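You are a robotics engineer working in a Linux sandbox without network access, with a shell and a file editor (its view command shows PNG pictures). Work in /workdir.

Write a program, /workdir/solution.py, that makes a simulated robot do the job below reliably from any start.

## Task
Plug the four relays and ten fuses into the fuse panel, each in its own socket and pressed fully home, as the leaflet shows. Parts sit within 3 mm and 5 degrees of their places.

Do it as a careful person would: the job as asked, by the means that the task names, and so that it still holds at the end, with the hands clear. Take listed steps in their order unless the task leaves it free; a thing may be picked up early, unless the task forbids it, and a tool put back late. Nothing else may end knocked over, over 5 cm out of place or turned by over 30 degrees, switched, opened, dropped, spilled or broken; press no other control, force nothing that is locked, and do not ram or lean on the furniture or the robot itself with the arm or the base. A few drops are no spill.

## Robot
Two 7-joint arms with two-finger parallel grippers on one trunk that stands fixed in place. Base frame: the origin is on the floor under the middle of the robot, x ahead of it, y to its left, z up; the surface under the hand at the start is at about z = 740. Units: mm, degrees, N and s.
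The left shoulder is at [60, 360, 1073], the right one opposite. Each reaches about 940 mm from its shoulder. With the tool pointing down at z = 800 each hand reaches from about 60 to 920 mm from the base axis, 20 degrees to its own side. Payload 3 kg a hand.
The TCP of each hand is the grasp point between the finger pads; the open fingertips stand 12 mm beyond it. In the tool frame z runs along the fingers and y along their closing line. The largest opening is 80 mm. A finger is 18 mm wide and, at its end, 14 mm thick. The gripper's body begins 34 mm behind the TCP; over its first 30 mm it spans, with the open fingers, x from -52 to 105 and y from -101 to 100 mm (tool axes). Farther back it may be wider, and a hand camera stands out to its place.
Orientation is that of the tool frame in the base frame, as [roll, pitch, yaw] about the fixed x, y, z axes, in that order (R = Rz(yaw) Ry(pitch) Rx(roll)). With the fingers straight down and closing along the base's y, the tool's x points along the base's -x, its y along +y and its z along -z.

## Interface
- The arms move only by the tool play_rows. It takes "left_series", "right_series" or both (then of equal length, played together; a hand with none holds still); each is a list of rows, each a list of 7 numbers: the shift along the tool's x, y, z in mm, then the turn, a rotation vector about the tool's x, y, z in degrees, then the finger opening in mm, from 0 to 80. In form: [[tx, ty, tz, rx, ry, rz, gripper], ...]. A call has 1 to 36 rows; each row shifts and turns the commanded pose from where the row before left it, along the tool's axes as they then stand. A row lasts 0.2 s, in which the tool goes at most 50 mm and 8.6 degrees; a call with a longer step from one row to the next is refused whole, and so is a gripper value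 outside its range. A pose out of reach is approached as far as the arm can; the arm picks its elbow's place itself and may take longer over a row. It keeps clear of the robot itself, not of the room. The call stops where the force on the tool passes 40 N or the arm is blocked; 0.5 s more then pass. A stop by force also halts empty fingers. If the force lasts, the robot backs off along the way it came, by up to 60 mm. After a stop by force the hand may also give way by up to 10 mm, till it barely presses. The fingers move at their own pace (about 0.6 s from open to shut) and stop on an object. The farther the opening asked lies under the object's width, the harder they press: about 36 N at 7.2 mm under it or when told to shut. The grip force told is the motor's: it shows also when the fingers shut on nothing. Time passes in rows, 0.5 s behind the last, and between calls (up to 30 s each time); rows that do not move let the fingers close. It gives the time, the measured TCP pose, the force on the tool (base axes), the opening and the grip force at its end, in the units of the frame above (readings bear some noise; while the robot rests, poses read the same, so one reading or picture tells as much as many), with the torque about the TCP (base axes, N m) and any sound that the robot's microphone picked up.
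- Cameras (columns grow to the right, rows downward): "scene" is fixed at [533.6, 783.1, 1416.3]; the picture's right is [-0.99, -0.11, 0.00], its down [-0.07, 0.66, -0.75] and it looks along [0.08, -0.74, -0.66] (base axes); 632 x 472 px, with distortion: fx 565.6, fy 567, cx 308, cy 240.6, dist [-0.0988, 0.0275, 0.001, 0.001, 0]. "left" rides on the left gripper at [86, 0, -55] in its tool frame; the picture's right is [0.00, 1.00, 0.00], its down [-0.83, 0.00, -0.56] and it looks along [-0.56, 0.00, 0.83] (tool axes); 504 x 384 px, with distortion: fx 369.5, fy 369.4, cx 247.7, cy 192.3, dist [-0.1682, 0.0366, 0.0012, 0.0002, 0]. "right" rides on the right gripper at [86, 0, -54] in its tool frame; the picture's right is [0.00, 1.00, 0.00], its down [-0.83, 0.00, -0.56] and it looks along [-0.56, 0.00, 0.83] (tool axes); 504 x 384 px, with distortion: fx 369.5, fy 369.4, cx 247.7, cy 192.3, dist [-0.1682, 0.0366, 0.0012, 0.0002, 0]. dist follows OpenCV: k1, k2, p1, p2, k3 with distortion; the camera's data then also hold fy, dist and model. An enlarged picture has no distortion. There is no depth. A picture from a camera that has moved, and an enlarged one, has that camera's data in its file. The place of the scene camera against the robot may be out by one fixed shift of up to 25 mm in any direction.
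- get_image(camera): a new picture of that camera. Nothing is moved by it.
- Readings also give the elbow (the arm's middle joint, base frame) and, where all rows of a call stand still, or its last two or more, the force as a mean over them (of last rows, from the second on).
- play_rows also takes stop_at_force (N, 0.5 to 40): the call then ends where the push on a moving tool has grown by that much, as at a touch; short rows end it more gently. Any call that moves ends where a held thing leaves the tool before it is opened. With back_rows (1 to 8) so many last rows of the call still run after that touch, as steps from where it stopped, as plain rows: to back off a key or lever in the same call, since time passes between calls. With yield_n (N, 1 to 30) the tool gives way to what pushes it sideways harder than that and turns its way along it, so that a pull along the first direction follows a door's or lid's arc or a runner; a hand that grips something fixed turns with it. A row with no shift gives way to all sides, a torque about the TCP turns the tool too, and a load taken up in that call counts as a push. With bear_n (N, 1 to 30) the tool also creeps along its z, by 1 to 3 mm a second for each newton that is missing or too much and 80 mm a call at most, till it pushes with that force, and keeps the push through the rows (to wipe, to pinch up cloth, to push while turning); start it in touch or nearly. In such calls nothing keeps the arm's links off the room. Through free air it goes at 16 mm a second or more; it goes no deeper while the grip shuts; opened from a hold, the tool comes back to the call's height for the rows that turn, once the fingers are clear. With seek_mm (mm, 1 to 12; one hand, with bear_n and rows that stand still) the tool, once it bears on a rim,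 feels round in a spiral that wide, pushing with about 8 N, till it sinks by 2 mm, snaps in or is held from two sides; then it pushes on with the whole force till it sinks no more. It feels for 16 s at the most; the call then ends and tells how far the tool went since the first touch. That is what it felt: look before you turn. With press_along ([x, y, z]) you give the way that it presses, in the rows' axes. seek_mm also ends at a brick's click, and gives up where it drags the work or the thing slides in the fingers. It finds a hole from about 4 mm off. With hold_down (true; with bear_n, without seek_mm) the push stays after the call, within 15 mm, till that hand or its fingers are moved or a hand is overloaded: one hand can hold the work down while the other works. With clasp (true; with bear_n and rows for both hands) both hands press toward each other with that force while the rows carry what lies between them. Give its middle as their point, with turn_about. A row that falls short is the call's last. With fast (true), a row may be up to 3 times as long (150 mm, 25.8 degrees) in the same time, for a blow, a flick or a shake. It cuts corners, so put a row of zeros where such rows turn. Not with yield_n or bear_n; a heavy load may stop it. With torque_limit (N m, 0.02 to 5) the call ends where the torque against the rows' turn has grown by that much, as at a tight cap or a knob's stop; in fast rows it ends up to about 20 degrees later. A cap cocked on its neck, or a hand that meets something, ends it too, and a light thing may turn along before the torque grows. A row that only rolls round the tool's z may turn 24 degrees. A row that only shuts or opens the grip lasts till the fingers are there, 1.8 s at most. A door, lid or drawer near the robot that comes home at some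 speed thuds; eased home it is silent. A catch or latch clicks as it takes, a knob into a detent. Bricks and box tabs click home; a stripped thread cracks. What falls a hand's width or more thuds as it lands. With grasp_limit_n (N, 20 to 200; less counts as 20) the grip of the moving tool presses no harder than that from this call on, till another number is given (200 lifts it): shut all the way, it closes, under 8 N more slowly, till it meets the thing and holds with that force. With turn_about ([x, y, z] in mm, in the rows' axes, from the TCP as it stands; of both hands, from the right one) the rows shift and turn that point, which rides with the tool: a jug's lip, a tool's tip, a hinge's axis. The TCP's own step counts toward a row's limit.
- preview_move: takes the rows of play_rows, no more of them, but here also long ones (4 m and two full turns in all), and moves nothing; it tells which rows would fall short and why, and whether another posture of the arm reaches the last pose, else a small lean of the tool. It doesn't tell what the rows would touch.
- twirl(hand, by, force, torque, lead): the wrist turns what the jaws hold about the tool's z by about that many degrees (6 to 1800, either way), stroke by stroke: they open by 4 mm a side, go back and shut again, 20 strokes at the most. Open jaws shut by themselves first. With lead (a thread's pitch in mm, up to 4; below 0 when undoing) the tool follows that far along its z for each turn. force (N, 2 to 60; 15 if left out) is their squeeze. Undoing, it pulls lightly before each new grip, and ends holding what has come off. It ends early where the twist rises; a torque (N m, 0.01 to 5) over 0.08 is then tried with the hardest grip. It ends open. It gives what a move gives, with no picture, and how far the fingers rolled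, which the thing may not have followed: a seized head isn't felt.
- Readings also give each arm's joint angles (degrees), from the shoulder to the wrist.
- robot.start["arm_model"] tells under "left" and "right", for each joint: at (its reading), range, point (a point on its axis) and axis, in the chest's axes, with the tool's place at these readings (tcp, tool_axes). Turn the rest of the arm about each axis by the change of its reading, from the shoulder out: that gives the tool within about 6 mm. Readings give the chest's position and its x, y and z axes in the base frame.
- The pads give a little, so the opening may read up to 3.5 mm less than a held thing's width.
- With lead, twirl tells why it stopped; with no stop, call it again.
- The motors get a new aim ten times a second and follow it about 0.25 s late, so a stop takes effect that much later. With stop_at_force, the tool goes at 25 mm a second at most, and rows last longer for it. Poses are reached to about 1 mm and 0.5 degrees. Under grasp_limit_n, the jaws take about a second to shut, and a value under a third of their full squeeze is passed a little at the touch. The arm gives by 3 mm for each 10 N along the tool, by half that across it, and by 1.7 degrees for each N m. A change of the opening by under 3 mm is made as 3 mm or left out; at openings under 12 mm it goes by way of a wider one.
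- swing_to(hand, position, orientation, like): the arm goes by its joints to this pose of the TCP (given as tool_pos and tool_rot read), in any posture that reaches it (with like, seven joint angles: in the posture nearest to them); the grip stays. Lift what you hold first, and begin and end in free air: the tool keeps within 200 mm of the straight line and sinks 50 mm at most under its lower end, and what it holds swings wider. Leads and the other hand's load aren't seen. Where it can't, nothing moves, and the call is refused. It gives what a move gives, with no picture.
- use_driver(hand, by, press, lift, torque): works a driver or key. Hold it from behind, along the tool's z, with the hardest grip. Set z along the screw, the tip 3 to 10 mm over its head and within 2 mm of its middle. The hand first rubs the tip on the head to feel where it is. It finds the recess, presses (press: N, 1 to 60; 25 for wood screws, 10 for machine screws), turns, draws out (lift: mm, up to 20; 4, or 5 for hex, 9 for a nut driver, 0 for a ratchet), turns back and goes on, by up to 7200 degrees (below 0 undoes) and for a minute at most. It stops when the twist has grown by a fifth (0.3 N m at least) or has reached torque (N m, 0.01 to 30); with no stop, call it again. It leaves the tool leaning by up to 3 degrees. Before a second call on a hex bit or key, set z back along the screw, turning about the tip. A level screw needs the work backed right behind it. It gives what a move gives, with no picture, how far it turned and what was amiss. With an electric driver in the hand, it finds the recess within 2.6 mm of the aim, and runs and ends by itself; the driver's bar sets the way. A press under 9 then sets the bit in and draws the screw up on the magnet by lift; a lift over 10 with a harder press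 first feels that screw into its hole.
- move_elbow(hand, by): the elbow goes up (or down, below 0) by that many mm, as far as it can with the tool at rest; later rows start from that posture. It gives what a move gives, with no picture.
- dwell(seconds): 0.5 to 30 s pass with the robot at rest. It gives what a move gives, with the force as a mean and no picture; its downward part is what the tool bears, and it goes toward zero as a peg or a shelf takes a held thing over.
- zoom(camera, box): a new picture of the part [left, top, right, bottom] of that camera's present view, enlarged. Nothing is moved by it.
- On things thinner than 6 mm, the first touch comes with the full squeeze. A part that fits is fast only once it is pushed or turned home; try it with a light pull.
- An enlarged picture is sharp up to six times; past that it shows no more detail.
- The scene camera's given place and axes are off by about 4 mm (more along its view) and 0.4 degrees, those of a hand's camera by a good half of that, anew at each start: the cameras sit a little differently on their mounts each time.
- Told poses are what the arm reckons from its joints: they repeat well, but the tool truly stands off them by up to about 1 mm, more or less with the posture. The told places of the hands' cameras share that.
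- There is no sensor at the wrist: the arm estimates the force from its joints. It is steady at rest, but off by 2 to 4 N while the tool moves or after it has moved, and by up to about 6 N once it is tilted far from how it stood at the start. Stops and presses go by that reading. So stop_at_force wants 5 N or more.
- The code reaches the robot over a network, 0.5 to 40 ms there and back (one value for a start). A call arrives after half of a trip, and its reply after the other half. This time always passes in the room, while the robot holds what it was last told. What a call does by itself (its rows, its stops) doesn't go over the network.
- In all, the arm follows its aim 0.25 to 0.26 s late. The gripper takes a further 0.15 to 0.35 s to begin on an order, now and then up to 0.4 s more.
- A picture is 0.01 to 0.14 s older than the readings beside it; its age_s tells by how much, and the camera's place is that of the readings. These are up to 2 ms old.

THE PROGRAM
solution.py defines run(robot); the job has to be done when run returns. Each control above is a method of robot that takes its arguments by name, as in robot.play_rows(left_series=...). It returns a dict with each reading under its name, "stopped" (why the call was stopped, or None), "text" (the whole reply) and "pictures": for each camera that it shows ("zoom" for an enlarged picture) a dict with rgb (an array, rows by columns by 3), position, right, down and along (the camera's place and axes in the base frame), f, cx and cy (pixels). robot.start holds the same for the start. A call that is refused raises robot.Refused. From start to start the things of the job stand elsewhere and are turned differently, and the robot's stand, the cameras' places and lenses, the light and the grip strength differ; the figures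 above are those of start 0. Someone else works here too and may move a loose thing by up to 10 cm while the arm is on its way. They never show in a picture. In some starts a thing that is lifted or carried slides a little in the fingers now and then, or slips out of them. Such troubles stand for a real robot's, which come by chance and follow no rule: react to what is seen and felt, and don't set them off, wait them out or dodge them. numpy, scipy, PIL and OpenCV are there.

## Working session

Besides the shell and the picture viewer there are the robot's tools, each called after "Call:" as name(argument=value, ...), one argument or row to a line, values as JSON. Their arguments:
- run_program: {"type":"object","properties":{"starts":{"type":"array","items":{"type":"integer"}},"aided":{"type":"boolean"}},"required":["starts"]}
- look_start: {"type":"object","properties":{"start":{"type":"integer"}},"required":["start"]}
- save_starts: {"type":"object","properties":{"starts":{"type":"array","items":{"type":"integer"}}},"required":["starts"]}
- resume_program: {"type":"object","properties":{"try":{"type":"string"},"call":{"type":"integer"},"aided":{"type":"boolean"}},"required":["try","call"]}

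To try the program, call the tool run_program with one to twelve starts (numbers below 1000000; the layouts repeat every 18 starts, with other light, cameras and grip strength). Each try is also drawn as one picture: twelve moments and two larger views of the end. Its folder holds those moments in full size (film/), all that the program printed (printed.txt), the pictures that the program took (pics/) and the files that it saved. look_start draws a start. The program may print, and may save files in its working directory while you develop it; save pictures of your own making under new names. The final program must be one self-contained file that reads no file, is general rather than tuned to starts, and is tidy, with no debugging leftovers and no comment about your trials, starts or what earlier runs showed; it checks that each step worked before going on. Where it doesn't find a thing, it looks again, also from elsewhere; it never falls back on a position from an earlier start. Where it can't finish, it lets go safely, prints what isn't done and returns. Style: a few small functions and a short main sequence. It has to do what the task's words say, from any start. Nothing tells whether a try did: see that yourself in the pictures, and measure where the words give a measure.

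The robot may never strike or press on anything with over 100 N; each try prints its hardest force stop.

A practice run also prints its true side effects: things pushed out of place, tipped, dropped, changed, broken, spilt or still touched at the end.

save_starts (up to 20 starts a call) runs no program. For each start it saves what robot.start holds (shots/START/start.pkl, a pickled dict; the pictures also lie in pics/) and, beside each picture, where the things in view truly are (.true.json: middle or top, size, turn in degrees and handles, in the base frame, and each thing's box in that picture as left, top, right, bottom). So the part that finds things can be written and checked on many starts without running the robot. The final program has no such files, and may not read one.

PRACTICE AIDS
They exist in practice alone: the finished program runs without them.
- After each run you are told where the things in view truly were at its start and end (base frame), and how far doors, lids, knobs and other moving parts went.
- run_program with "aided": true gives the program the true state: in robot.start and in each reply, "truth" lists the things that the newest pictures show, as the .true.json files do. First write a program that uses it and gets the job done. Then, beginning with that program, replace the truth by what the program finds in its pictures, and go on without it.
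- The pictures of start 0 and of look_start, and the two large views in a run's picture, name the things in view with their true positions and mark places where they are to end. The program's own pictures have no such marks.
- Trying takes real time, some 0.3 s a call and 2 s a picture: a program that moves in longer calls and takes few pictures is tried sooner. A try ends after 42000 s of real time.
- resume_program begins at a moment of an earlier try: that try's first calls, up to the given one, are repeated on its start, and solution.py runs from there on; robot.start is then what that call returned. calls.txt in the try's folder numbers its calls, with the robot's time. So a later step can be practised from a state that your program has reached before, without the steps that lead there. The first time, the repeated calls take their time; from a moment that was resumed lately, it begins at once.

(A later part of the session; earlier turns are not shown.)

```bash
cd /workdir; cat src/f_arm.py src/g_plan.py
```

```text
# ---------------------------------------------------------------- the arms

def ball_grid(xs, ys, zs, radius):
    return np.array([(*p, radius) for p in itertools.product(xs, ys, zs)], float)


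# Balls (x, y, z, radius) that fill the gripper's body, its block, its camera and the wrist.
HAND = np.vstack([ball_grid((-9, 9), np.linspace(-91, 91, 11), (-45, -60, -85), 11),
                  ball_grid((-46, -34), (-12, 0, 12), (-51, -63, -75), 7),
                  ball_grid((89,), (-6, 6), (-65,), 18), ball_grid((45, 65), (0,), (-85,), 14),
                  ball_grid((0,), (0,), (-135, -170), 46), ball_grid((0,), (-75, 75), (-120,), 28)])
FINGER = np.vstack([ball_grid((-7, -2.4, 2.4, 7), (2, 7, 12.4), (9, 4, -3), 2), ball_grid((-5, 0, 5), (2, 7, 12.4), (10,), 2),
                    ball_grid((-5, 5), (13,), (-11,), 5), ball_grid((-5, 5), (20,), (-20, -30), 6.5)])
SEEDS = np.array([[a, 25, -a / 3, 110, b, 60, c] for a, b in ((10, 0), (60, 20), (50, -125), (10, 120))
                  for c in (-160, -50, 70)], float)
HOME = np.array([-9, -28, 0, 140, 0, 68, -9], float)


def finger_balls(opening):
    one = FINGER + [0, opening / 2, 0, 0]
    return np.vstack([one, one * [1, -1, 1, 1]])


def room(tools, balls, boxes):
    """For each tool pose, the least distance of the balls that ride with it from the boxes."""
    points = balls[:, :3] @ tools[:, :3, :3].transpose(0, 2, 1) + tools[:, None, :3, 3]
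    return (gap(points, boxes) - balls[:, 3]).min(1)


class Arm:
    """One arm with its gripper and camera. aim is the commanded pose, pose the measured one."""

    def __init__(self, robot, hand):
        self.robot, self.hand, self.chain = robot, hand, Chain(robot.start, hand)
        self.side = 1 if hand == "left" else -1
        self.read(robot.start)
        self.aim, self.opening, self.holding = self.pose, 80.0, False
        self.optics = robot.start["pictures"][hand]
        self.lens, self.mount, self.cast = inv(self.pose) @ camera_pose(self.optics), np.eye(4), np.zeros(2)

    def read(self, reply):
        self.pose = shift(*reply[self.hand + "_tool_pos"])
        self.pose[:3, :3] = Rotation.from_euler("xyz", reply[self.hand + "_tool_rot"], degrees=True).as_matrix()
        self.joints = np.array(reply[self.hand + "_joint angles"])
        self.force = np.array(reply[self.hand + "_contact_force"])
        self.width, self.stopped = reply[self.hand + "_grip_width"], reply["stopped"]
        self.reply = reply

    def rows(self, start, goal, step):
        change = untwist(inv(start) @ goal)
        count = max(1, int(np.ceil(max(norm(change[:3]) / step, norm(change[3:]) / min(8, step)))))
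        return [[*(turn(*change[3:] * k / count)[:3, :3].T @ change[:3] / count), *change[3:] / count, self.opening]
                for k in range(count)]

    def line(self, *goals, step=30.0, **options):
        """Straight moves through the goals; False where a force stopped them."""
        rows = sum((self.rows(a, b, step) for a, b in zip((self.aim,) + goals, goals)), [])
        way = unit(goals[-1][:3, 3] - ((self.aim,) + goals)[-2][:3, 3])
        self.aim = goals[-1]
        for first in range(0, len(rows), 36):
            series = np.array(rows[first:first + 36]).tolist()
            self.read(self.robot.play_rows(**{self.hand + "_series": series}, **options))
            if self.stopped:
                self.aim = shift(*way * ((self.pose[:3, 3] - self.aim[:3, 3]) @ way)) @ self.aim
                break
        off = untwist(inv(self.aim) @ self.pose)
        if norm(off[:3]) > 2.5 + 0.4 * norm(self.force) or norm(off[3:]) > 4:
            self.aim = self.pose
        return not self.stopped

    def grip(self, opening):
        self.opening = float(np.clip(opening, 0, 80))
        self.line(self.aim)

    def touch(self, goal, force=5.0):
        """Feel toward the goal; True where something was met."""
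        return not self.line(goal, step=3.0, stop_at_force=force)

    def room(self, joints, boxes):
        """For each posture, the least distance of the arm's links and the gripper's body from the boxes."""
        points, _, tools = self.chain.forward(joints)
        links = np.stack([points[:, 3] + t * (points[:, 4] - points[:, 3]) for t in (0, 0.35, 0.7, 1)]
                         + [points[:, 6] - 110 * tools[:, :3, 2]], 1)
        arm = (gap(links, boxes) - [85, 70, 75, 90, 62]).min(1)
        return np.minimum(arm, room(tools, HAND, boxes))

    def postures(self, goals, boxes):
        """The easiest posture for each goal that keeps the arm off the boxes, and its cost."""
        seeds = np.vstack([SEEDS, self.joints])
        joints, cost = self.chain.solve(np.repeat(goals, len(seeds), 0), np.tile(seeds, (len(goals), 1)))
        fine = np.isfinite(cost)
        if fine.any():
            cost[fine] += np.where(self.room(joints[fine], boxes) > 2, 0, np.inf)
        cost = (cost + np.abs(joints - self.joints).max(1) / 300).reshape(len(goals), -1)
        best = cost.argmin(1)
        return joints.reshape(len(goals), -1, 7)[np.arange(len(goals)), best], cost.min(1)

    def clear(self, start, end, boxes):
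        """Whether the joints can go straight from one posture to the other."""
        joints = np.linspace(start, end, 8 + int(np.abs(end - start).max() / 3))
        tips = np.vstack([finger_balls(self.opening)[::3], [0, 0, 15, 22 * self.holding]])
        free = np.minimum(self.room(joints, boxes), room(self.chain.forward(joints)[2], tips, boxes))
        return free.min() > min(25, free[[0, -1]].min() - 3)

    def route(self, joints, boxes):
        """The postures by way of which the arm gets to this one, rising where it has to."""
        ends = np.array([self.joints, joints])
        ways = [[]]
        for rise in (50, 120, 220):
            raised, cost = self.chain.solve(shift(-rise / 2, 0, rise) @ self.chain.forward(ends)[2], ends)
            raised = list(raised[np.isfinite(cost)])
            ways += [[one] for one in raised] + [raised]
        for way in ways + [[HOME], raised[:1] + [HOME] + raised[1:]]:
            path = [self.joints, *way, joints]
            if all(self.clear(a, b, boxes) for a, b in zip(path, path[1:])):
                return path[1:]
        raise Trouble("no free way for the arm")

    def swing(self, joints, goal=None):
        """One move by the joints, in halves where the tool would stray far from a straight line."""
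        tools = self.chain.forward(np.linspace(self.joints, joints, 9))[2]
        stray = tools[:, :3, 3] - np.linspace(tools[0, :3, 3], tools[-1, :3, 3], 9)
        if norm(stray, axis=1).max() > 140 or tools[:, 2, 3].min() < tools[[0, -1], 2, 3].min() - 30:
            self.swing((self.joints + joints) / 2)
            return self.swing(joints, goal)
        goal = tools[-1] if goal is None else goal
        angles = Rotation.from_matrix(goal[:3, :3]).as_euler("xyz", degrees=True)
        self.read(self.robot.swing_to(hand=self.hand, position=goal[:3, 3].tolist(), orientation=angles.tolist(),
                                      like=joints.tolist()))
        self.aim = self.pose if self.stopped else goal
        if self.stopped:
            raise Trouble("the arm was stopped on its way")

    def travel(self, joints, boxes, goal=None):
        *way, last = self.route(joints, boxes)
        for posture in way:
            self.swing(posture)
        self.swing(last, goal)

    def go(self, goals, boxes, dislike=0.0):
        """Travel to the easiest of the goals and give its number."""
        joints, cost = self.postures(np.array(goals), boxes)
        best = np.argmin(cost + dislike)
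        if not np.isfinite((cost + dislike)[best]):
            raise Trouble("out of reach")
        self.travel(joints[best], boxes, goals[best])
        return best

    def approach(self, start, end, boxes):
        """Travel to a pose in the posture that suits the end of the straight move from there."""
        joints, cost = self.postures(end[None], boxes)
        joints, more = self.chain.solve(start[None], joints, 20)
        if not np.isfinite(cost + more):
            raise Trouble("out of reach")
        self.travel(joints[0], boxes, start)

    def view_from_above(self, point, distance, boxes, yaws=(0, -45, 45, -90, 90, -135, 135, 180)):
        """Take the camera to where it looks down on the point past the boxes."""
        choices = list(itertools.product(yaws, (30, 18, 6, -6)))
        goals = np.array([self.eye_on(point, distance, yaw, lean) for yaw, lean in choices])
        around = point + [(x, y, 0) for x in (-14, 0, 14) for y in (-14, 0, 14)]
        covered = np.array([hidden(around, (goal @ self.lens)[:3, 3], boxes).mean() for goal in goals])
        dislike = 6 * covered + (30 - np.array(choices)[:, 1]) / 30
        dislike[room(goals, finger_balls(self.opening), boxes) < 15] = np.inf
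        self.go(goals, boxes, dislike)

    def eye_on(self, point, distance, yaw, lean):
        """The tool pose that has the point in the middle of the picture."""
        tool = hand_pose((0, 0, 0), yaw, lean)
        return shift(*(point - apply(tool @ self.lens, [0, 0, distance]))) @ tool

    def look(self, point=None, span=None):
        """A picture: the whole view, or a span of so many mm round a point."""
        size = np.array(self.optics["rgb"].shape[1::-1], float)
        middle, half = size / 2, size / 2
        if point is not None:
            local = apply(inv(self.pose @ self.lens @ self.mount), point)
            flat = local[:2] / max(local[2], 1)
            bend = 1 + self.optics["dist"][0] * flat @ flat + self.optics["dist"][1] * (flat @ flat) ** 2
            half = half * np.clip(self.optics["f"] * span / max(local[2], 1) / size[1], 1 / 6, 1)
            middle = np.clip(self.optics["f"] * flat * bend + [self.optics["cx"], self.optics["cy"]], half, size - half)
        frame = np.round(np.r_[middle - half, middle + half]).astype(int).tolist()
        return View(self.robot.zoom(camera=self.hand, box=frame)["pictures"]["zoom"], self)


# ---------------------------------------------------------------- planning a part's way

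Grasps = namedtuple("Grasps", "tools widths plays kinds costs")
Plan = namedtuple("Plan", "arm tool width play goal")
TIP_GAP = 0.7
TILTS = np.arange(-50, 90, 10)
SLIDES_AND_TILTS = np.array([shift(x) @ turn(y=tilt) @ shift(z=-3) for x in np.arange(-15, 16, 1.5) for tilt in TILTS])


def near(boxes, point, reach):
    return [b for b in boxes if gap(point, [b]) < reach]


def sinking(tools):
    """The direction across the closing line that points down most."""
    return unit(tools[..., :3, 1] * tools[..., 2:3, 1] - UP)


def moved(tools, by):
    tools = tools.copy()
    tools[..., :3, 3] += by
    return tools


def tip_level(tools, opening):
    """The height of the fingertips' lowest corner."""
    return tools[..., 2, 3] + 12 * tools[..., 2, 2] - np.abs(tools[..., 2, :2]) @ [9, opening / 2 + 14.5]


def covered(tools, points):
    """For each tool pose, the share of the points that lie between the pads."""
    local = (points - tools[:, None, :3, 3]) @ tools[:, :3, :3]
    return np.clip(9.5 - np.abs(local[..., ::2] - [0, 3]), 0, 1).prod(2).mean(1)


def pad_grasps(shape, pose, axis, sign, askew):
    """Tool poses that close about along one axis of a part: with the width, their tilts and how well the pads hold."""
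    size = np.array([shape.width, shape.thickness, shape.height])
    width = size[axis] + shape.pin * (axis == 2)
    level = shift(*apply(pose, shape.middle - UP * (width - size[axis]) / 2))
    level[:3, 1] = turn(z=askew)[:3, :3] @ pose[:3, axis] * sign
    level[:3, 2] = sinking(level)
    level[:3, 0] = np.cross(level[:3, 1], level[:3, 2])
    tools = level @ SLIDES_AND_TILTS
    short = np.maximum(lowest(shape, pose) + TIP_GAP - tip_level(tools, width + 6), 0) / -level[2, 2]
    tools = np.vstack([moved(tools, -level[:3, 2] * (short[:, None] + rise)) for rise in (0, 1.5, 3, 6)])
    face = [np.linspace(0.5 - long / 2, long / 2 - 0.5, 9) if k != axis else [0] for k, long in enumerate(size)]
    area = covered(tools, apply(pose, shape.middle + list(itertools.product(*face)))) * size.prod() / size[axis]
    hold = area / min(0.7 * shape.height * shape.thickness, 220)
    if axis == 2:
        tips = [b.pose[:3, 3] + b.half * [t, t, -1] for b in shape.pins for t in np.linspace(-1, 1, 5)]
        hold = np.minimum(hold, 1.3 * covered(tools, apply(pose, tips)))
    return tools, width + 18 * np.sin(np.radians(abs(askew))), np.resize(TILTS, len(tools)), hold


def finger_room(tools, widths, plays, boxes):
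    """How far the fingers, shut or open by their play, stay from the boxes just before they are at each pose."""
    least = np.full(len(tools), 2.6)
    for side, out, back in itertools.product((-1, 1), (widths / 2, widths / 2 + plays), (2, 12)):
        finger = moved(tools, tools[:, :3, 1] * side * np.reshape(out, (-1, 1)) - sinking(tools) * back)
        least = np.minimum(least, room(finger, FINGER * [1, side, 1, 1], boxes))
    return least


def grasps(shape, pose, boxes, askews=(0,)):
    """The grasps of a part that keep the hand off the boxes, the best first."""
    found = []
    for axis, sign, askew in itertools.product(np.flatnonzero(np.abs(pose[2, :3]) < 0.6), (1, -1), askews):
        tools, width, tilts, hold = pad_grasps(shape, pose, axis, sign, askew)
        left = hold > 0.35
        left[left] = room(tools[left], HAND, near(boxes, pose[:3, 3], 200)) > 2
        weak = 3 * np.maximum(1 - hold, 0) - 0.1 * hold + (0, shape is not RELAY, 1.5)[axis] + abs(askew) / 10
        for play in (4.5, 2.5):
            numbers = np.flatnonzero(left)
            free = finger_room(tools[left], width, play, near(boxes, pose[:3, 3], 90))
            found += [(tools[k], width, play, 1000 * (2 * axis + (sign > 0)) + tilts[k], weak[k] + 1.5 * (2.6 - f) + (play < 4))
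                      for k, f in zip(numbers, free) if f > 0.9]
            left[left] = free < 2.6
    return Grasps(*map(np.array, zip(*sorted(found, key=lambda grasp: grasp[-1])))) if found else None


def stages(shape, panel, boxes):
    """Poses along the panel's front edge, head outward, where a level hand has room to take the part again."""
    found = []
    for y in np.arange(-98, 99, 14):
        pose = panel @ shift(PANEL_EDGE + 5 + shape.height, y, shape.thickness / 2) @ turn(y=-90)
        level = panel @ hand_pose((PANEL_EDGE + 5, y, max(12, shape.thickness / 2)), 180, 80)
        corners = apply(pose, list(itertools.product((0, 9), np.linspace(-1, 1, 9) * shape.width / 2, (0, -shape.pin))))
        if gap(corners + 2 * UP, boxes).min() > 1.9:
            cramped = room(np.array([level, moved(level, [-50, 0, 15])]), HAND, boxes).min() < 5
            found += [(pose @ turn(z=roll), 4 * cramped + abs(y + 56) / 100 + 4 * (shape is RELAY and roll != 90))
                      for roll in ((0, 90, 180, 270) if shape is RELAY else (90, 270))]
    return found


def firsts(kinds, wanted):
    """The numbers of the first wanted item of each kind."""
    return np.flatnonzero(wanted)[np.unique(kinds[wanted], return_index=True)[1]]


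def pairings(options, pose, goals, boxes, floor, lean):
    """For each kind of grasp, the best grasp and goal that fit together: (cost, the grasp's number, goal)."""
    pairs = {}
    for goal, cost in goals:
        ends = goal @ inv(pose) @ options.tools
        numbers = firsts(options.kinds, (-ends[:, 2, 2] > np.cos(np.radians(lean))) & (tip_level(ends, 30) > floor))
        numbers = numbers[room(ends[numbers], HAND, near(boxes, goal[:3, 3], 200)) > 2.5]
        free = finger_room(ends[numbers], options.widths[numbers], 2.5, near(boxes, goal[:3, 3], 90))
        for k in numbers[free > 1]:
            slant = np.arccos(np.clip(-np.array([options.tools[k, 2, 2], ends[k, 2, 2]]), -1, 1))
            pair = cost + options.costs[k] + 0.5 * slant[0] + 2 * slant[1], k, goal
            key = options.kinds[k], ends[k, 0, 0] + ends[k, 1, 0] > 0
            pairs[key] = min(pairs.get(key, pair), pair, key=lambda p: p[0])
    return sorted(pairs.values(), key=lambda p: p[0])


def reachable(arms, options, pose, pairs, boxes):
    """The cheapest of the pairs that an arm can carry out; the first arm is liked best."""
    for first in range(0, len(pairs), 24):
        costs, numbers, goals = map(np.array, zip(*pairs[first:first + 24]))
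        used, back = np.unique(numbers, return_inverse=True)
        tools = np.vstack([goals @ inv(pose) @ options.tools[numbers], options.tools[used]])
        strains = np.array([arm.postures(tools, boxes)[1] for arm in arms])
        totals = costs + strains[:, :len(costs)] + strains[:, len(costs):][:, back] + [[0], [0.7]]
        if np.isfinite(totals).any():
            arm, best = np.unravel_index(totals.argmin(), totals.shape)
            k = numbers[best]
            return Plan(arms[arm], options.tools[k], options.widths[k], options.plays[k], goals[best])
```

```bash
cd /workdir; cat src/h_job.py src/x_aided.py src/x_collect.py tmp/notes.py tmp/data.py; ls runs runs/*014* | head -60
```

```text
# ---------------------------------------------------------------- handling the parts

class Bench:
    """What is known of the table, and the two arms, of which only the first is away from its home."""

    def __init__(self, robot):
        self.arms = [Arm(robot, "right"), Arm(robot, "left")]
        self.panel, self.fixed, self.poses = None, [], {}

    def boxes(self, but=None):
        """All that is in the way, except for one part."""
        others = [part for part in PARTS if part is not but and part.name in self.poses]
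        return sum((placed(self.poses[part.name], part.shape.boxes) for part in others), self.fixed)

    def use(self, arm):
        if arm is not self.arms[0]:
            self.arms[0].travel(HOME, self.boxes())
            self.arms.reverse()
        return arm

    def socket(self, part):
        return self.panel @ part.socket


def settled(shape, pose, boxes):
    """A pose that is nearly level, set exactly level on what is under it."""
    axis = np.abs(pose[2, :3]).argmax()
    if abs(pose[2, axis]) < 0.997:
        return pose
    middle = apply(pose, shape.middle)
    pose = shift(*middle) @ turn(*np.degrees(np.cross(pose[:3, axis] * np.sign(pose[2, axis]), UP))) @ shift(*-middle) @ pose
    tops = np.array([b.pose[2, 3] + b.half[2] for b in near(boxes, middle, shape.radius)] + [0.0]) - lowest(shape, pose)
    drop = tops[np.abs(tops).argmin()]
    return shift(z=drop) @ pose if abs(drop) < 2 else pose


def inspect(bench, part):
    """Look at a part from two sides and note its pose."""
    boxes, point = bench.boxes(part), apply(bench.poses[part.name], part.shape.middle)
    arm = bench.use(max(bench.arms, key=lambda arm: arm.side * point[1] + 60 * (arm is bench.arms[0])))
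    views = []
    for yaws in ((-45, -20, -70, -110), (45, 20, 70, 110)):
        arm.view_from_above(point, 190, boxes, yaws)
        views.append(arm.look(point, 90))
    pose, score, share = locate(part, views, np.r_[point[:2], bench.panel[2, 3] - PANEL_HEIGHT], near(boxes, point, 200))
    bench.poses[part.name] = settled(part.shape, pose, bench.fixed)
    log("inspect", part.name, untwist(pose), score, share)


def plan_way(bench, part):
    """How to take a part to its socket, or else to the panel's edge."""
    shape, pose, boxes, top = part.shape, bench.poses[part.name], bench.boxes(part), bench.panel[2, 3]
    options = grasps(shape, pose, boxes)
    if options is None or options.costs[0] > 2.5:
        options = grasps(shape, pose, boxes, (0, -10, 10, -20, 20))
    if options is None:
        raise Trouble("no room for the fingers")
    sockets = [(bench.socket(part) @ turn(z=angle), 0) for angle in shape.turns]
    plan = (reachable(bench.arms, options, pose, pairings(options, pose, sockets, boxes, top + 2.5, 35), boxes)
            or reachable(bench.arms, options, pose, pairings(options, pose, stages(shape, bench.panel, boxes), boxes, top, 85), boxes))
    if plan is None:
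        raise Trouble("out of reach")
    return plan


def pick(bench, part, plan):
    """Grasp a part and lift it; gives its pose in the tool frame."""
    arm, shape, pose, boxes = bench.use(plan.arm), part.shape, bench.poses[part.name], bench.boxes(part)
    down = sinking(plan.tool)
    arm.approach(moved(plan.tool, -12 * down) @ shift(z=-45), plan.tool, bench.boxes())
    arm.grip(plan.width + 2 * plan.play)
    middle = apply(pose, shape.middle)
    view = arm.look(middle, 60)
    seen, score = relocate(part, view, pose, near(boxes, middle, 150), 8, np.arange(-12, 13, 4)[:, None] * UP)
    seen, share = fit_part(shape, [view], seen, near(boxes, middle, 150), (1, 1, 0.05, 0.01, 0.01, 2), (1, 0.7, 0.5))
    log("pick", part.name, arm.hand, "lean", np.degrees(np.arccos(-plan.tool[2, 2])), "moved", apply(seen, shape.middle) - middle, untwist(seen @ inv(pose))[5], score, share)
    note("pick", part, view, pose=seen, panel=bench.panel)
    if share < 0.6:
        raise Trouble("it is not where it was")
    bench.poses[part.name], tool = seen, seen @ inv(pose) @ plan.tool
    low = tip_level(tool, plan.width) < lowest(shape, seen) + TIP_GAP + 0.6
    if not arm.line(moved(tool, -12 * down), moved(tool, -4 * down), step=5, stop_at_force=8):
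        raise Trouble("the fingers met something")
    met = arm.touch(moved(tool, 3 * low * down))
    log(" touch", low, met, arm.pose[:3, 3] - tool[:3, 3], arm.force)
    arm.grip(0)
    hold = inv(arm.pose) @ seen
    hold[1, 3] = (inv(tool) @ seen)[1, 3]
    log(" shut", arm.width, plan.width, arm.pose[:3, 3] - tool[:3, 3], arm.force, untwist(hold))
    if not -4 < arm.width - plan.width < 2:
        raise Trouble("the fingers missed it")
    arm.holding = True
    arm.line(moved(arm.aim, -8 * down), moved(arm.aim, -45 * down), step=15)
    log(" lifted", arm.width, arm.stopped)
    return hold


def let_go(arm, plan):
    arm.holding = False
    arm.grip(plan.width + 5)
    log(' opened', arm.pose[:3, 3] - arm.aim[:3, 3], arm.force)
    arm.line(moved(arm.aim, 45 * UP))


def put(bench, part, plan, hold):
    """Lay the held part down at the plan's goal."""
    arm, tool = plan.arm, plan.goal @ inv(hold)
    arm.approach(moved(tool, 35 * UP), tool, bench.boxes(part))
    arm.line(moved(tool, 6 * UP), step=5, stop_at_force=8)
    met = arm.touch(moved(tool, -2 * UP))
    log(" put", met, arm.pose[:3, 3] - tool[:3, 3], arm.force, arm.width)
    bench.poses[part.name] = moved(plan.goal, (arm.pose - tool)[:3, 3] * [1, 1, 0])
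    let_go(arm, plan)


def sight(bench, part, arm, hold, goal):
    """From a picture of the held part with its pins on the panel: its pose in the tool frame, and the socket's pose."""
    shape, held, boxes = part.shape, arm.pose @ hold, near(bench.boxes(part), goal[:3, 3], 150)
    tips = -shape.pin * UP
    view = arm.look(apply(held, tips / 2), 50)
    panel, printed, count = fit_panel(view, bench.panel, boxes + placed(held, shape.boxes), (1.5, 1.5, 0.7, 0.1, 0.1, 0.3))
    socket = panel @ inv(bench.panel) @ goal
    held = shift(z=-lowest(shape, inv(socket) @ held)) @ held
    seen, score = relocate(part, view, held, boxes, 5, np.arange(-6, 7, 3)[:, None] * arm.pose[:3, 1])
    seen, share = fit_part(shape, [view], seen, boxes, np.r_[1, 1, 0.03, 0.3 + np.abs(arm.pose[:3, 1])], (0.7, 0.5, 0.3), tips)
    log(" sight panel", untwist(inv(bench.panel) @ panel), printed, count, "part", untwist(inv(arm.pose @ hold) @ seen), score, share)
    note("sight", part, view, pose=seen, panel=panel, held=held, arm=arm.pose, panel0=bench.panel, goal=goal)
    return inv(arm.pose) @ seen, socket


def plug(bench, part, plan, hold):
    """Feel the held part's pins into their slots and push it in."""
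    arm, shape = plan.arm, part.shape
    tool = plan.goal @ inv(hold)
    aside = -3.5 * unit(tool[:3, 0] * [1, 1, 0])
    arm.approach(moved(tool, (shape.pin + 30) * UP + aside), tool, bench.boxes(part))
    arm.line(moved(tool, (shape.pin + 5) * UP + aside), step=5, stop_at_force=8)
    met = arm.touch(moved(tool, (shape.pin - 8) * UP + aside))
    log(" ref", met, untwist(inv(plan.goal) @ arm.pose @ hold)[:3] - shape.pin * UP, arm.force, (arm.aim - arm.pose)[:3, 3])
    hold, socket = sight(bench, part, arm, hold, plan.goal)
    tool = socket @ inv(hold)
    probes = [(0, y) for y in (-1.6, -1.2, -.8, -.4, .4, .8, 1.2, 1.6)] + [(x, 0) for x in (-1.6, -1.2, -.8, .8, 1.2, 1.6)]
    for probe in probes * (part.name in PROBE) + [(0, 0)]:
        tool = socket @ shift(*probe) @ inv(hold)
        arm.line(moved(arm.aim, (tool[2, 3] + shape.pin + 4 - arm.aim[2, 3]) * UP), moved(tool, (shape.pin + 4) * UP), step=3)
        for height in (2.5, 1.2):
            slip = (arm.aim - arm.pose)[:3, 3] * [1, 1, 0]
            arm.line(moved(tool, (shape.pin + height) * UP + slip), step=3)
        before = untwist(inv(socket) @ arm.pose @ hold)[:2]
        met = arm.touch(moved(arm.aim, -(shape.pin + 1.2) * UP))
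        after = untwist(inv(socket) @ arm.pose @ hold)
        log(" probe", probe, before, after[:2], "depth", shape.pin - after[2], met, arm.force)
    arm.line(*[arm.aim] * 8, bear_n=30, press_along=(-arm.pose[2, :3]).tolist())
    arm.aim = arm.pose
    log(" bear", untwist(inv(socket) @ arm.pose @ hold), arm.force, arm.stopped, {k: v for k, v in arm.reply.items() if not k.startswith(("left", "right", "chest", "text"))})
    bench.poses[part.name] = plan.goal
    let_go(arm, plan)
    note("done", part, arm.look(plan.goal[:3, 3], 60), pose=plan.goal, panel=bench.panel)

import pickle, time, traceback
PROBE=('black relay','blue maxi fuse','yellow blade fuse'); NOTES=[]; ROBOT=[None]
def log(*a):
    print(*[np.round(x,2) if isinstance(x,(float,np.ndarray)) else x for x in a])
def keep(v):
    d=dict(v.__dict__); [d.pop(k) for k in ('tone','chroma','light')]; d['fingers']=[tuple(b) for b in d['fingers']]; return d
def note(what,part,view,**k):
    NOTES.append((what,part.name,keep(view),k))
def setup(robot):
    np.set_printoptions(precision=2,suppress=True,linewidth=200)
    truth={t['name']:t for t in robot.start['truth']}
    z=robot.zoom
    def zoom(**k):
        r=z(**k)
        for t in r.get('truth',[]): truth[t['name']]=t
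        return r
    robot.zoom=zoom
    bench=Bench(robot); bench.arms[1].swing(HOME)
    a=bench.arms[0]
    a.go([a.eye_on(np.array([660,20,790.]),350,0,12)],[])
    v=a.look(); panel,sc=find_panel(v,790)
    bench.panel=panel=shift(*panel[:3,3])@turn(z=untwist(panel)[5])
    bench.fixed=boxes=placed(panel,HOUSING+TABLE+CABLE+WALLS)+placed(panel@shift(170,0,-50),[Box(LEAFLET[0].pose,np.array([4.,400,150]))])
    for a in list(bench.arms):
        bench.use(a)
        a.go([hand_pose(apply(panel,[-30,a.side*30,12+14]),0,0)],boxes)
        a.grip(20)
        t=a.touch(shift(z=-28)@a.aim)
        panel[2,3]=a.pose[2,3]-12
        a.opening=80.
        a.line(shift(z=50)@a.pose)
        views=[]
        for yaw,lean in ((0,25),(-60,10),(50,0)):
            p=apply(panel,[0,a.side*30,0])
            a.go([a.eye_on(p,230,yaw*a.side*f,lean-l) for f in (1,.6) for l in (0,15)],boxes,np.arange(4)*.3); views.append(a.look(p,170))
        a.mount,panel=calibrate(views,panel,find_fingers(a.look(a.pose[:3,3],110),a.width),a.lens); log('cal',untwist(a.mount),untwist(panel))
        a.go([a.eye_on(apply(panel,[-170,a.side*130,-50]),380,0,22)],boxes)
        a.cast=np.median(a.look().chroma.reshape(-1,2),0)-HUES['wood']
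    bench.panel=panel
    b=placed(panel,HOUSING+PLATE+BOLTS+TABLE+WALLS+CABLE)
    t=truth['leaflet'] if 'leaflet' in truth else None
    b+=placed(shift(*t['centre'])@turn(z=t['yaw']+90)@shift(-96.5,0,-133),LEAFLET) if t else boxes[-1:]
    for n in HOLDERS: t=truth[n]; b+=placed(shift(*t['centre'])@turn(z=t['yaw']+90)@shift(z=-9),HOLDERS[n])
    bench.fixed=b
    for part in PARTS:
        if part.name in truth: bench.poses[part.name]=shift(*truth[part.name]['centre'])@turn(x=90)@shift(*-part.shape.middle)
    return bench,truth
def run(robot):
    bench,truth=setup(robot)
    for part in [PARTS[k] for k in (0,1,4,5,8,9,10)]:
        try:
            bench.poses[part.name]=shift(*truth[part.name]['centre'])@turn(x=90)@shift(*-part.shape.middle)
            inspect(bench,part)
            for k in range(2):
                plan=plan_way(bench,part)
                hold=pick(bench,part,plan)
                if plan.goal[2,2]>.9: plug(bench,part,plan,hold); break
                put(bench,part,plan,hold)
        except Exception as e:
            log('FAILED',part.name,repr(e),traceback.format_exc()[-300:]); a=bench.arms[0]; a.holding=False; a.grip(45); a.line(moved(a.pose,60*UP))
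        pickle.dump(NOTES,open('notes.pkl','wb'))
    bench.arms[0].travel(HOME,bench.boxes())

import pickle, time
def run(robot):
    np.set_printoptions(precision=2,suppress=True,linewidth=200)
    truth={t['name']:t for t in robot.start['truth']} if 'truth' in robot.start else {}
    arms=[Arm(robot,'left'),Arm(robot,'right')]
    data={'survey':[],'close':[],'cal':[],'fingers':[]}
    z=robot.zoom; last={}
    def zoom(**k):
        r=z(**k); last.clear()
        for t in r.get('truth',[]): truth[t['name']]=t; last[t['name']]=t
        return r
    robot.zoom=zoom
    def keep(v):
        d=dict(v.__dict__); d.pop('tone'); d['fingers']=[tuple(b) for b in d['fingers']]; d['truth']=dict(last); return d
    arms[1].swing(HOME)
    a=arms[0]
    a.go([a.eye_on(np.array([660,60,790.]),350,0,12)],[])
    v=a.look(); panel,sc=find_panel(v,790); print('panel',untwist(panel),sc)
    data['first']=keep(v)
    panel=shift(*panel[:3,3])@turn(z=untwist(panel)[5])
    boxes=placed(panel,HOUSING+TABLE+CABLE+WALLS)+placed(panel@shift(170,0,-50),[Box(LEAFLET[0].pose,np.array([4.,400,150]))])
    for a in arms:
        a.go([hand_pose(apply(panel,[-30,a.side*30,12+14]),0,0)],boxes)
        a.grip(20)
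        t=a.touch(shift(z=-28)@a.aim); print('touch',t,a.pose[:3,3],a.force)
        panel[2,3]=a.pose[2,3]-12
        a.opening=80.
        a.line(shift(z=50)@a.pose)
        views=[]
        for yaw,lean in ((0,25),(-60,10),(50,0)):
            p=apply(panel,[0,a.side*30,0])
            a.go([a.eye_on(p,230,yaw*a.side*f,lean-l) for f in (1,.6) for l in (0,15)],boxes,np.arange(4)*.3); views.append(a.look(p,170))
        a.mount,panel=calibrate(views,panel); print('cal',untwist(a.mount),untwist(panel))
        data['cal'].append(([keep(v) for v in views],a.mount,panel))
        data['panel']=panel
        for x,y,yaw,lean in ((-170,130,0,22),(-170,370,0,22),(100,370,0,15),(110,130,0,12),(90,20,-180,34)):
            p=apply(panel,[x,a.side*y,-50])
            try:
                a.go([a.eye_on(p,380 if yaw==0 else 300,yaw*a.side,lean-l) for l in (0,10,20)],boxes,np.arange(3)*.3)
                v=a.look(); data['survey'].append(keep(v))
                if (x,y)==(-170,370):
                    data['fingers'].append((a.hand,a.width,a.mount,[keep(a.look(apply(a.pose,[0,s*45,0]),45)) for s in (-1,1)]))
            except (Trouble,robot.Refused) as e: print('survey',x,y,e)
        for name,t in list(truth.items()):
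            if 'holder' in name or name=='leaflet': continue
            p=np.array(t['centre']); loc=apply(inv(panel),p)
            if np.sign(loc[1]+.01)!=a.side: continue
            vs=[]
            try:
                a.view_from_above(p,210,boxes); vs.append(keep(a.look(p,90)))
                t=truth[name]; p=np.array(t['centre'])
                goals=np.array([hand_pose(p+[0,0,75],t['yaw']+k,l) for k in (0,180) for l in (0,-20,20)])
                cov=np.array([hidden(p[None],(g@a.lens)[:3,3],boxes)[0] for g in goals])
                a.go(goals,boxes,np.array([0,1,1,0,1,1])+5*cov); vs.append(keep(a.look(p,75)))
            except (Trouble,robot.Refused) as e: print(name,loc,e)
            data['close'].append((name,truth[name],vs))
        a.travel(HOME,boxes)
    data['truth']=truth
    pickle.dump(data,open('data.pkl','wb'))
import sys; sys.path.insert(0,'/workdir/tmp')
from data import *
def notes(run): return [(w,BYNAME[n],toview(v),k) for w,n,v,k in pickle.load(open(glob.glob(f'/workdir/runs/{run}/notes.pkl')[0],'rb'))]
def draw(i,w,part,v,k,dots=True):
    im=v.rgb.copy()
    if dots:
        if 'pose' in k: im=overlay(v,part.shape,k['pose'],im=im)
        if 'panel' in k:
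            for x,y in v.project(apply(k['panel'],PRINT)):
                if abs(x)<2000 and abs(y)<2000: cv2.circle(im,(int(x*16),int(y*16)),20,(255,0,0),-1,cv2.LINE_AA,4)
    return label(im,f'{i} {w} {part.name}')
if __name__=='__main__':
    N=notes(sys.argv[1]); sel=[int(a) for a in sys.argv[2:]] or range(len(N))
    ims=[draw(i,*N[i]) for i in sel]
    if len(ims)>20: grid(ims,7,size=(280,213))
    elif len(ims)>6: grid(ims,4,size=(440,335))
    else: grid(ims,3)
import sys; sys.path.insert(0,'/workdir')
from dev import *
import os,re
def datasets():
    out={}
    for f in sorted(glob.glob('/workdir/runs/0*/data.pkl')):
        n,s=re.findall(r'(\d+)_start(\d+)',f)[0]
        if int(n)>=9: out[int(s)]=f
    return dict(sorted(out.items()))
def load(s): return pickle.load(open(datasets()[s],'rb'))
def full(s):
    d=load(s); casts=[np.median(toview(d['survey'][k]).chroma.reshape(-1,2),0)-HUES['wood'] for k in (0,5)]
    d['sv']=[toview(v,casts[k//5]) for k,v in enumerate(d['survey'])]
    d['cl']=[(n,t,[toview(v,casts[0 if apply(inv(d['panel']),t['centre'])[1]>-.01 else 1]) for v in vs]) for n,t,vs in d['close']]
    return d
BYNAME={p.name:p for p in PARTS}
runs:
002_start1
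003_start0
004_start0
005_start8
006_start8
008_start10
009_start0
009_start3
010_start1
010_start2
010_start4
010_start5
010_start6
010_start7
010_start8
010_start9
011_start10
011_start11
011_start12
011_start13
011_start14
011_start15
011_start16
011_start17
011_start8
011_start9
012_start10
012_start13
012_start16
012_start17
012_start8
013_start12
013_start8
014_start12
014_start15
014_start8

runs/014_start12:
calls.txt
film
film.png
notes.pkl
pics
printed.txt
solution.py

runs/014_start15:
calls.txt
film
film.png
notes.pkl
pics
printed.txt
solution.py

runs/014_start8:
calls.txt
film
film.png
```

```bash
cd /workdir; cat dev.py; cut -c1-220 runs/014_start8/printed.txt | grep -v probe | head -90; tail -5 runs/014_start8/calls.txt | cut -c1-200
```

```text
import sys,pickle,glob,importlib,time
import numpy as np, cv2
src=''.join(open(f).read() for f in sorted(glob.glob('/workdir/src/[a-w]_*.py')))
open('/workdir/tmp/core.py','w').write(src); sys.path.insert(0,'/workdir/tmp')
from core import *
np.set_printoptions(precision=2,suppress=True,linewidth=200)
def toview(d,cast=None):
    v=View.__new__(View); v.__dict__.update(d); v.fingers=[Box(*b) for b in d['fingers']]
    v.tone=np.log(cv2.GaussianBlur(v.rgb.astype(np.float32), (0, 0), 0.8) + 25)
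    logs = np.log(cv2.GaussianBlur(v.rgb.astype(np.float32), (0, 0), 0.7) + 12)
    v.chroma, v.light = -np.diff(logs, axis=2), logs.mean(2)
    v.cast=cast if cast is not None else d.get('cast',np.zeros(2)); return v
def grid(ims,nc,out='/workdir/tmp/v.png',size=(504,384)):
    ims=[cv2.resize(i,size,interpolation=cv2.INTER_AREA) for i in ims]
    while len(ims)%nc: ims.append(np.zeros_like(ims[0]))
    cv2.imwrite(out,np.vstack([np.hstack(ims[i:i+nc]) for i in range(0,len(ims),nc)])[:,:,::-1])
def label(im,t,y=16,s=.6):
    im=np.ascontiguousarray(im).copy(); cv2.putText(im,t,(3,y),0,s,(0,0,0),3); cv2.putText(im,t,(3,y),0,s,(255,255,0),1); return im
def overlay(v,shape,pose,blockers=[],im=None,col=(0,255,255)):
    im=v.rgb.copy() if im is None else im
    p,n,c,m=outline(shape,pose,v,blockers)[:4]
    for (x,y),cc in zip(v.project(p),c): cv2.circle(im,(int(x*16),int(y*16)),24 if cc else 12,col if cc else (255,0,255),-1,cv2.LINE_AA,4)
    return im
cal [-1.48 -1.8  -1.65 -0.1   0.08  0.  ] [584.43 101.06 790.18   0.    -0.    -0.11]
cal [ 2.04  2.14  0.7   0.15 -0.11  0.04] [584.97 100.   790.5    0.    -0.     0.17]
inspect black relay [573.49 475.11 754.23 -49.81  91.75 -93.71] 1.88 0.9459408
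pick black relay left lean 0.0 moved [ 0.43 -0.72 -0.09] -0.13 1.88 0.9567167
 touch False False [0.26 0.46 0.4 ] [ 1.1 -1.6  2. ]
 shut 28.0 27.9 [0.36 0.46 0.4 ] [ 1.2 -1.6  1.9] [  9.52   0.     4.85  69.15 -68.98 -69.47]
 lifted 28.0 None
 put False [ 0.26 -0.08  0.26] [-1.5 -0.3  4.3] 28.0
 opened [0.26 0.22 0.26] [ 0.  -1.2  1.6]
pick black relay right lean 80.0 moved [-3.67  1.12 -0.05] -0.39 0.62 0.85668087
 touch False False [ 0.48 -0.53 -0.21] [1.6 0.4 1.9]
 shut 27.4 27.9 [ 0.48 -0.53 -0.31] [1.6 0.5 2. ] [   1.43   -0.     17.95  122.15 -122.11  -10.88]
 lifted 27.4 None
 ref True [0.74 3.7  2.57] [-0.4 -1.9 -0.4] [-0.71 -0.21 -0.  ]
 sight panel [-0.56  0.95  0.08 -0.    0.   -0.08] 0.95652175 23 part [-0.14  0.95 -2.5  -0.04 -0.08 -0.2 ] 0.45 0.940053
 bear [ 0.38 -0.25 -0.31 -0.04 -0.06  0.21] [-0.2 -0.1  3.3] stopped in row 6 (right hand): the force on the tool passed its limit at 40 N (the readings are from after the stop); the commanded pose is now the measured on
 opened [ 0.  -0.1 -0.1] [0.2 0.1 2.3]
inspect green relay [395.85 241.95 754.58 -55.07 -85.16  87.76] 2.08 0.9153634
pick green relay right lean 0.0 moved [-0.23  0.64 -0.07] -0.01 1.5 0.9584771
 touch False False [ 0.19 -0.31  0.38] [-1.2 -1.7  0.2]
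 shut 28.0 27.9 [ 0.19 -0.31  0.38] [-1.  -1.7  0.1] [-9.39 -0.    4.9  69.53 69.16 69.16]
 lifted 28.0 None
 put True [0.16 0.09 0.07] [ 0.5 -0.7 -0.3] 28.0
 opened [ 0.16  0.09 -0.1 ] [ 0.5 -0.7 -0.1]
pick green relay right lean 80.0 moved [-3.13  0.93 -0.07] -0.66 1.82 0.9431818
 touch False False [ 0.43 -0.44 -0.29] [ 1.6 -0.8  2.9]
 shut 27.4 27.9 [ 0.43 -0.34 -0.19] [ 1.7 -0.6  3. ] [   1.32    0.     18.02  121.97 -121.96  -10.48]
 lifted 27.4 None
 ref True [0.3  3.56 2.53] [ 0.  -0.9 -0.6] [-0.27 -0.03 -0.  ]
 sight panel [-0.63  0.87  0.1   0.    0.01 -0.1 ] 1.0 23 part [-0.23  1.3  -2.45  1.03 -0.06  0.04] 0.77 0.9270546
 bear [ 0.21  0.1   0.15  0.42 -0.08  0.15] [-14.6 -14.1  32.2] None {'stopped': None, 'time': 222.9, 'heard': 'snap', 'stops so far': '1, the hardest at 40 N', 'truth': [{'name': 'black relay', 'centre': [619.0, 178.0, 
 opened [-0.1 -0.1 -0.2] [-1.  -2.7  1.1]
inspect blue maxi fuse [700.53 -65.07 744.18  71.15  65.59  65.49] 1.96 1.0
pick blue maxi fuse right lean 0.0 moved [ 0.   -0.5  -0.08] -0.01 1.81 0.9639021
 touch True False [-0.01  0.03 -0.96] [-0.2 -2.8  4.3]
 shut 28.2 28.9 [-0.01  0.03 -0.96] [0. 0. 5.] [ 12.21  -0.     7.39 -69.17 -69.39  69.27]
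 lifted 28.2 None
 put True [-0.08  0.24  0.07] [-0.3 -1.7  0.8] 28.2
 opened [-0.08  0.24  0.  ] [-0.6 -1.7  0.6]
pick blue maxi fuse right lean 80.0 moved [-3.83  0.97 -0.05] 0.1 1.73 0.9291103
 touch True False [ 0.19 -0.45 -1.39] [-0.9 -1.1  4.4]
 shut 28.3 28.9 [ 0.09 -0.55 -1.49] [-0.4 -2.5  7.2] [  -2.9     0.     17.33 -122.06 -122.02   10.18]
 lifted 28.3 None
 ref True [ 0.   -3.61  2.42] [ 0.3 -2.9  1.7] [-0.01 -0.08 -0.  ]
 sight panel [-0.75  1.36 -0.06 -0.03  0.   -0.14] 1.0 37 part [ 0.35 -1.45 -2.53 -1.16 -0.38 -0.18] 0.58 0.8568405
 bear [-0.43 -0.44 -0.19 -0.68  0.08 -0.04] [ -7.9 -12.3  30.5] None {'stopped': None, 'time': 340.2, 'heard': 'snap', 'stops so far': '1, the hardest at 40 N', 'truth': [{'name': 'black relay', 'centre': [619.0, 178.0, 
 opened [-0.1 -0.1  0. ] [ 1.2 -1.7  0.2]
inspect orange maxi fuse [ 746.81 -166.    744.11   65.34  -75.17  -74.89] 1.65 0.9662206
pick orange maxi fuse right lean 0.0 moved [-0.25 -0.51 -0.08] 0.01 1.81 0.93251365
 touch True True [ 0.08 -0.25 -0.96] [ 0.2 -0.8  0. ]
 shut 28.2 28.9 [ 0.08 -0.15 -0.96] [ 0.2 -0.8 -0.1] [ -9.15   0.     7.35 -69.09  69.14 -69.26]
 lifted 28.2 None
 put False [0.23 0.85 2.17] [-0.5 -2.4  5.7] 28.2
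 opened [0. 0. 0.] [ 1.1 -1.8  0.5]
pick orange maxi fuse right lean 80.0 moved [-1.33  1.19 -0.06] -0.47 1.77 0.88003016
 touch True True [ 0.08  0.36 -1.29] [ 1.8 -1.8  1.7]
 shut 28.3 28.9 [ 0.08  0.36 -1.29] [ 1.8 -1.9  1.3] [  -3.04    0.     17.39 -122.01 -121.9    10.45]
 lifted 28.3 None
 ref True [ 0.11 -3.68  2.  ] [ 0.  -1.9  2.5] [ 0.15 -0.18 -0.  ]
 sight panel [-0.48  1.37  0.03 -0.04  0.   -0.13] 0.95238096 42 part [-0.11 -1.1  -2.01 -0.81 -0.01  0.01] 0.5 0.69523835
 bear [-0.43 -0.33 -0.24 -0.45  0.1   0.11] [-10.8 -16.5  29.8] None {'stopped': None, 'time': 405.4, 'heard': 'snap', 'stops so far': '1, the hardest at 40 N', 'truth': [{'name': 'black relay', 'centre': [619.0, 178.0, 
 opened [-0.1 -0.1  0. ] [-0.3 -5.   1.1]
inspect yellow blade fuse [ 662.67 -145.38  742.58   75.43   58.7    58.69] 1.61 1.0
pick yellow blade fuse right lean 0.0 moved [-0.54 -0.35 -0.01] -0.14 1.56 1.0
 touch True True [ 0.41  0.62 -1.03] [ 1.8 -2.   0.4]
 shut 17.8 18.9 [ 0.31  0.62 -1.03] [ 1.8 -2.   0.4] [  7.89  -0.     8.98 -69.08 -69.03  69.4 ]
 lifted 17.8 None
 put True [-0.5  -0.05  0.23] [-1.1  0.   0.7] 17.8
 opened [-0.4   0.05  0.  ] [-1.2 -0.1  0.6]
pick yellow blade fuse right lean 80.0 moved [-3.92  1.01 -0.04] -0.5 1.46 0.89018863
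 touch True False [ 0.23  0.03 -1.6 ] [-0.8 -1.   5.7]
 shut 17.8 18.9 [ 0.13  0.03 -1.7 ] [0.3 0.2 4. ] [  -4.38    0.     17.53 -122.08 -122.     10.18]
 lifted 17.8 None
 ref True [ 0.04 -3.77  3.08] [-0.3 -1.9 -0.5] [ 0.02 -0.27 -0.  ]
 sight panel [-0.86  1.18 -0.   -0.09  0.   -0.07] 0.9459459 74 part [ 0.43 -1.62 -3.03 -2.39 -0.69 -0.28] 0.82 0.924809
 bear [-0.65 -6.6   2.01 -1.09  0.66  0.17] [-2.6  4.3 29.9] None {'stopped': None, 'time': 519.3, 'stops so far': '1, the hardest at 40 N', 'truth': [{'name': 'black relay', 'centre': [619.0, 178.0, 797.0], 'size': [28.
 opened [-0.1 -0.1  0.7] [ 0.7 -1.3  0.5]
inspect red blade fuse [390.62 -84.99 743.83  12.88 117.97 120.46] 1.61 0.9948186
pick red blade fuse right lean 0.0 moved [-0.22  0.21 -0.01] 0.13 1.76 1.0
 touch True True [ 0.06 -0.4  -0.83] [ 0.6 -2.7  0.8]
 shut 17.8 18.9 [ 0.06 -0.4  -0.83] [ 0.1 -2.   0.9] [  7.31   0.     9.23 -69.5  -69.2   69.19]
 lifted 17.8 None
 put True [ 0.49  0.15 -0.06] [ 0.2 -2.3  2.8] 17.8
 opened [0.49 0.15 0.  ] [ 0.4 -2.4  2.5]
pick red blade fuse right lean 80.0 moved [-2.64  1.   -0.03] -0.35 1.45 0.91526943
 touch True True [-0.33 -0.43 -1.61] [ 1.4 -1.5  1.9]
 shut 17.8 18.9 [-0.43 -0.43 -1.61] [ 1.  -1.7  1.6] [  -4.31    0.     18.11 -122.13 -122.22   10.99]
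 lifted 17.8 None
 ref True [-0.81 -3.43  2.51] [-0.2 -2.2  0.1] [-0.8   0.04 -0.  ]
 sight panel [-0.74  1.3  -0.2  -0.12  0.   -0.18] 0.9410509 86 part [ 0.5  -1.72 -2.61 -2.23 -0.08  0.01] 0.7 0.87512887
486 635.2 s play_rows
487 637.5 s play_rows
488 638.4 s play_rows
489 638.4 s zoom
490 640.9 s swing_to
```

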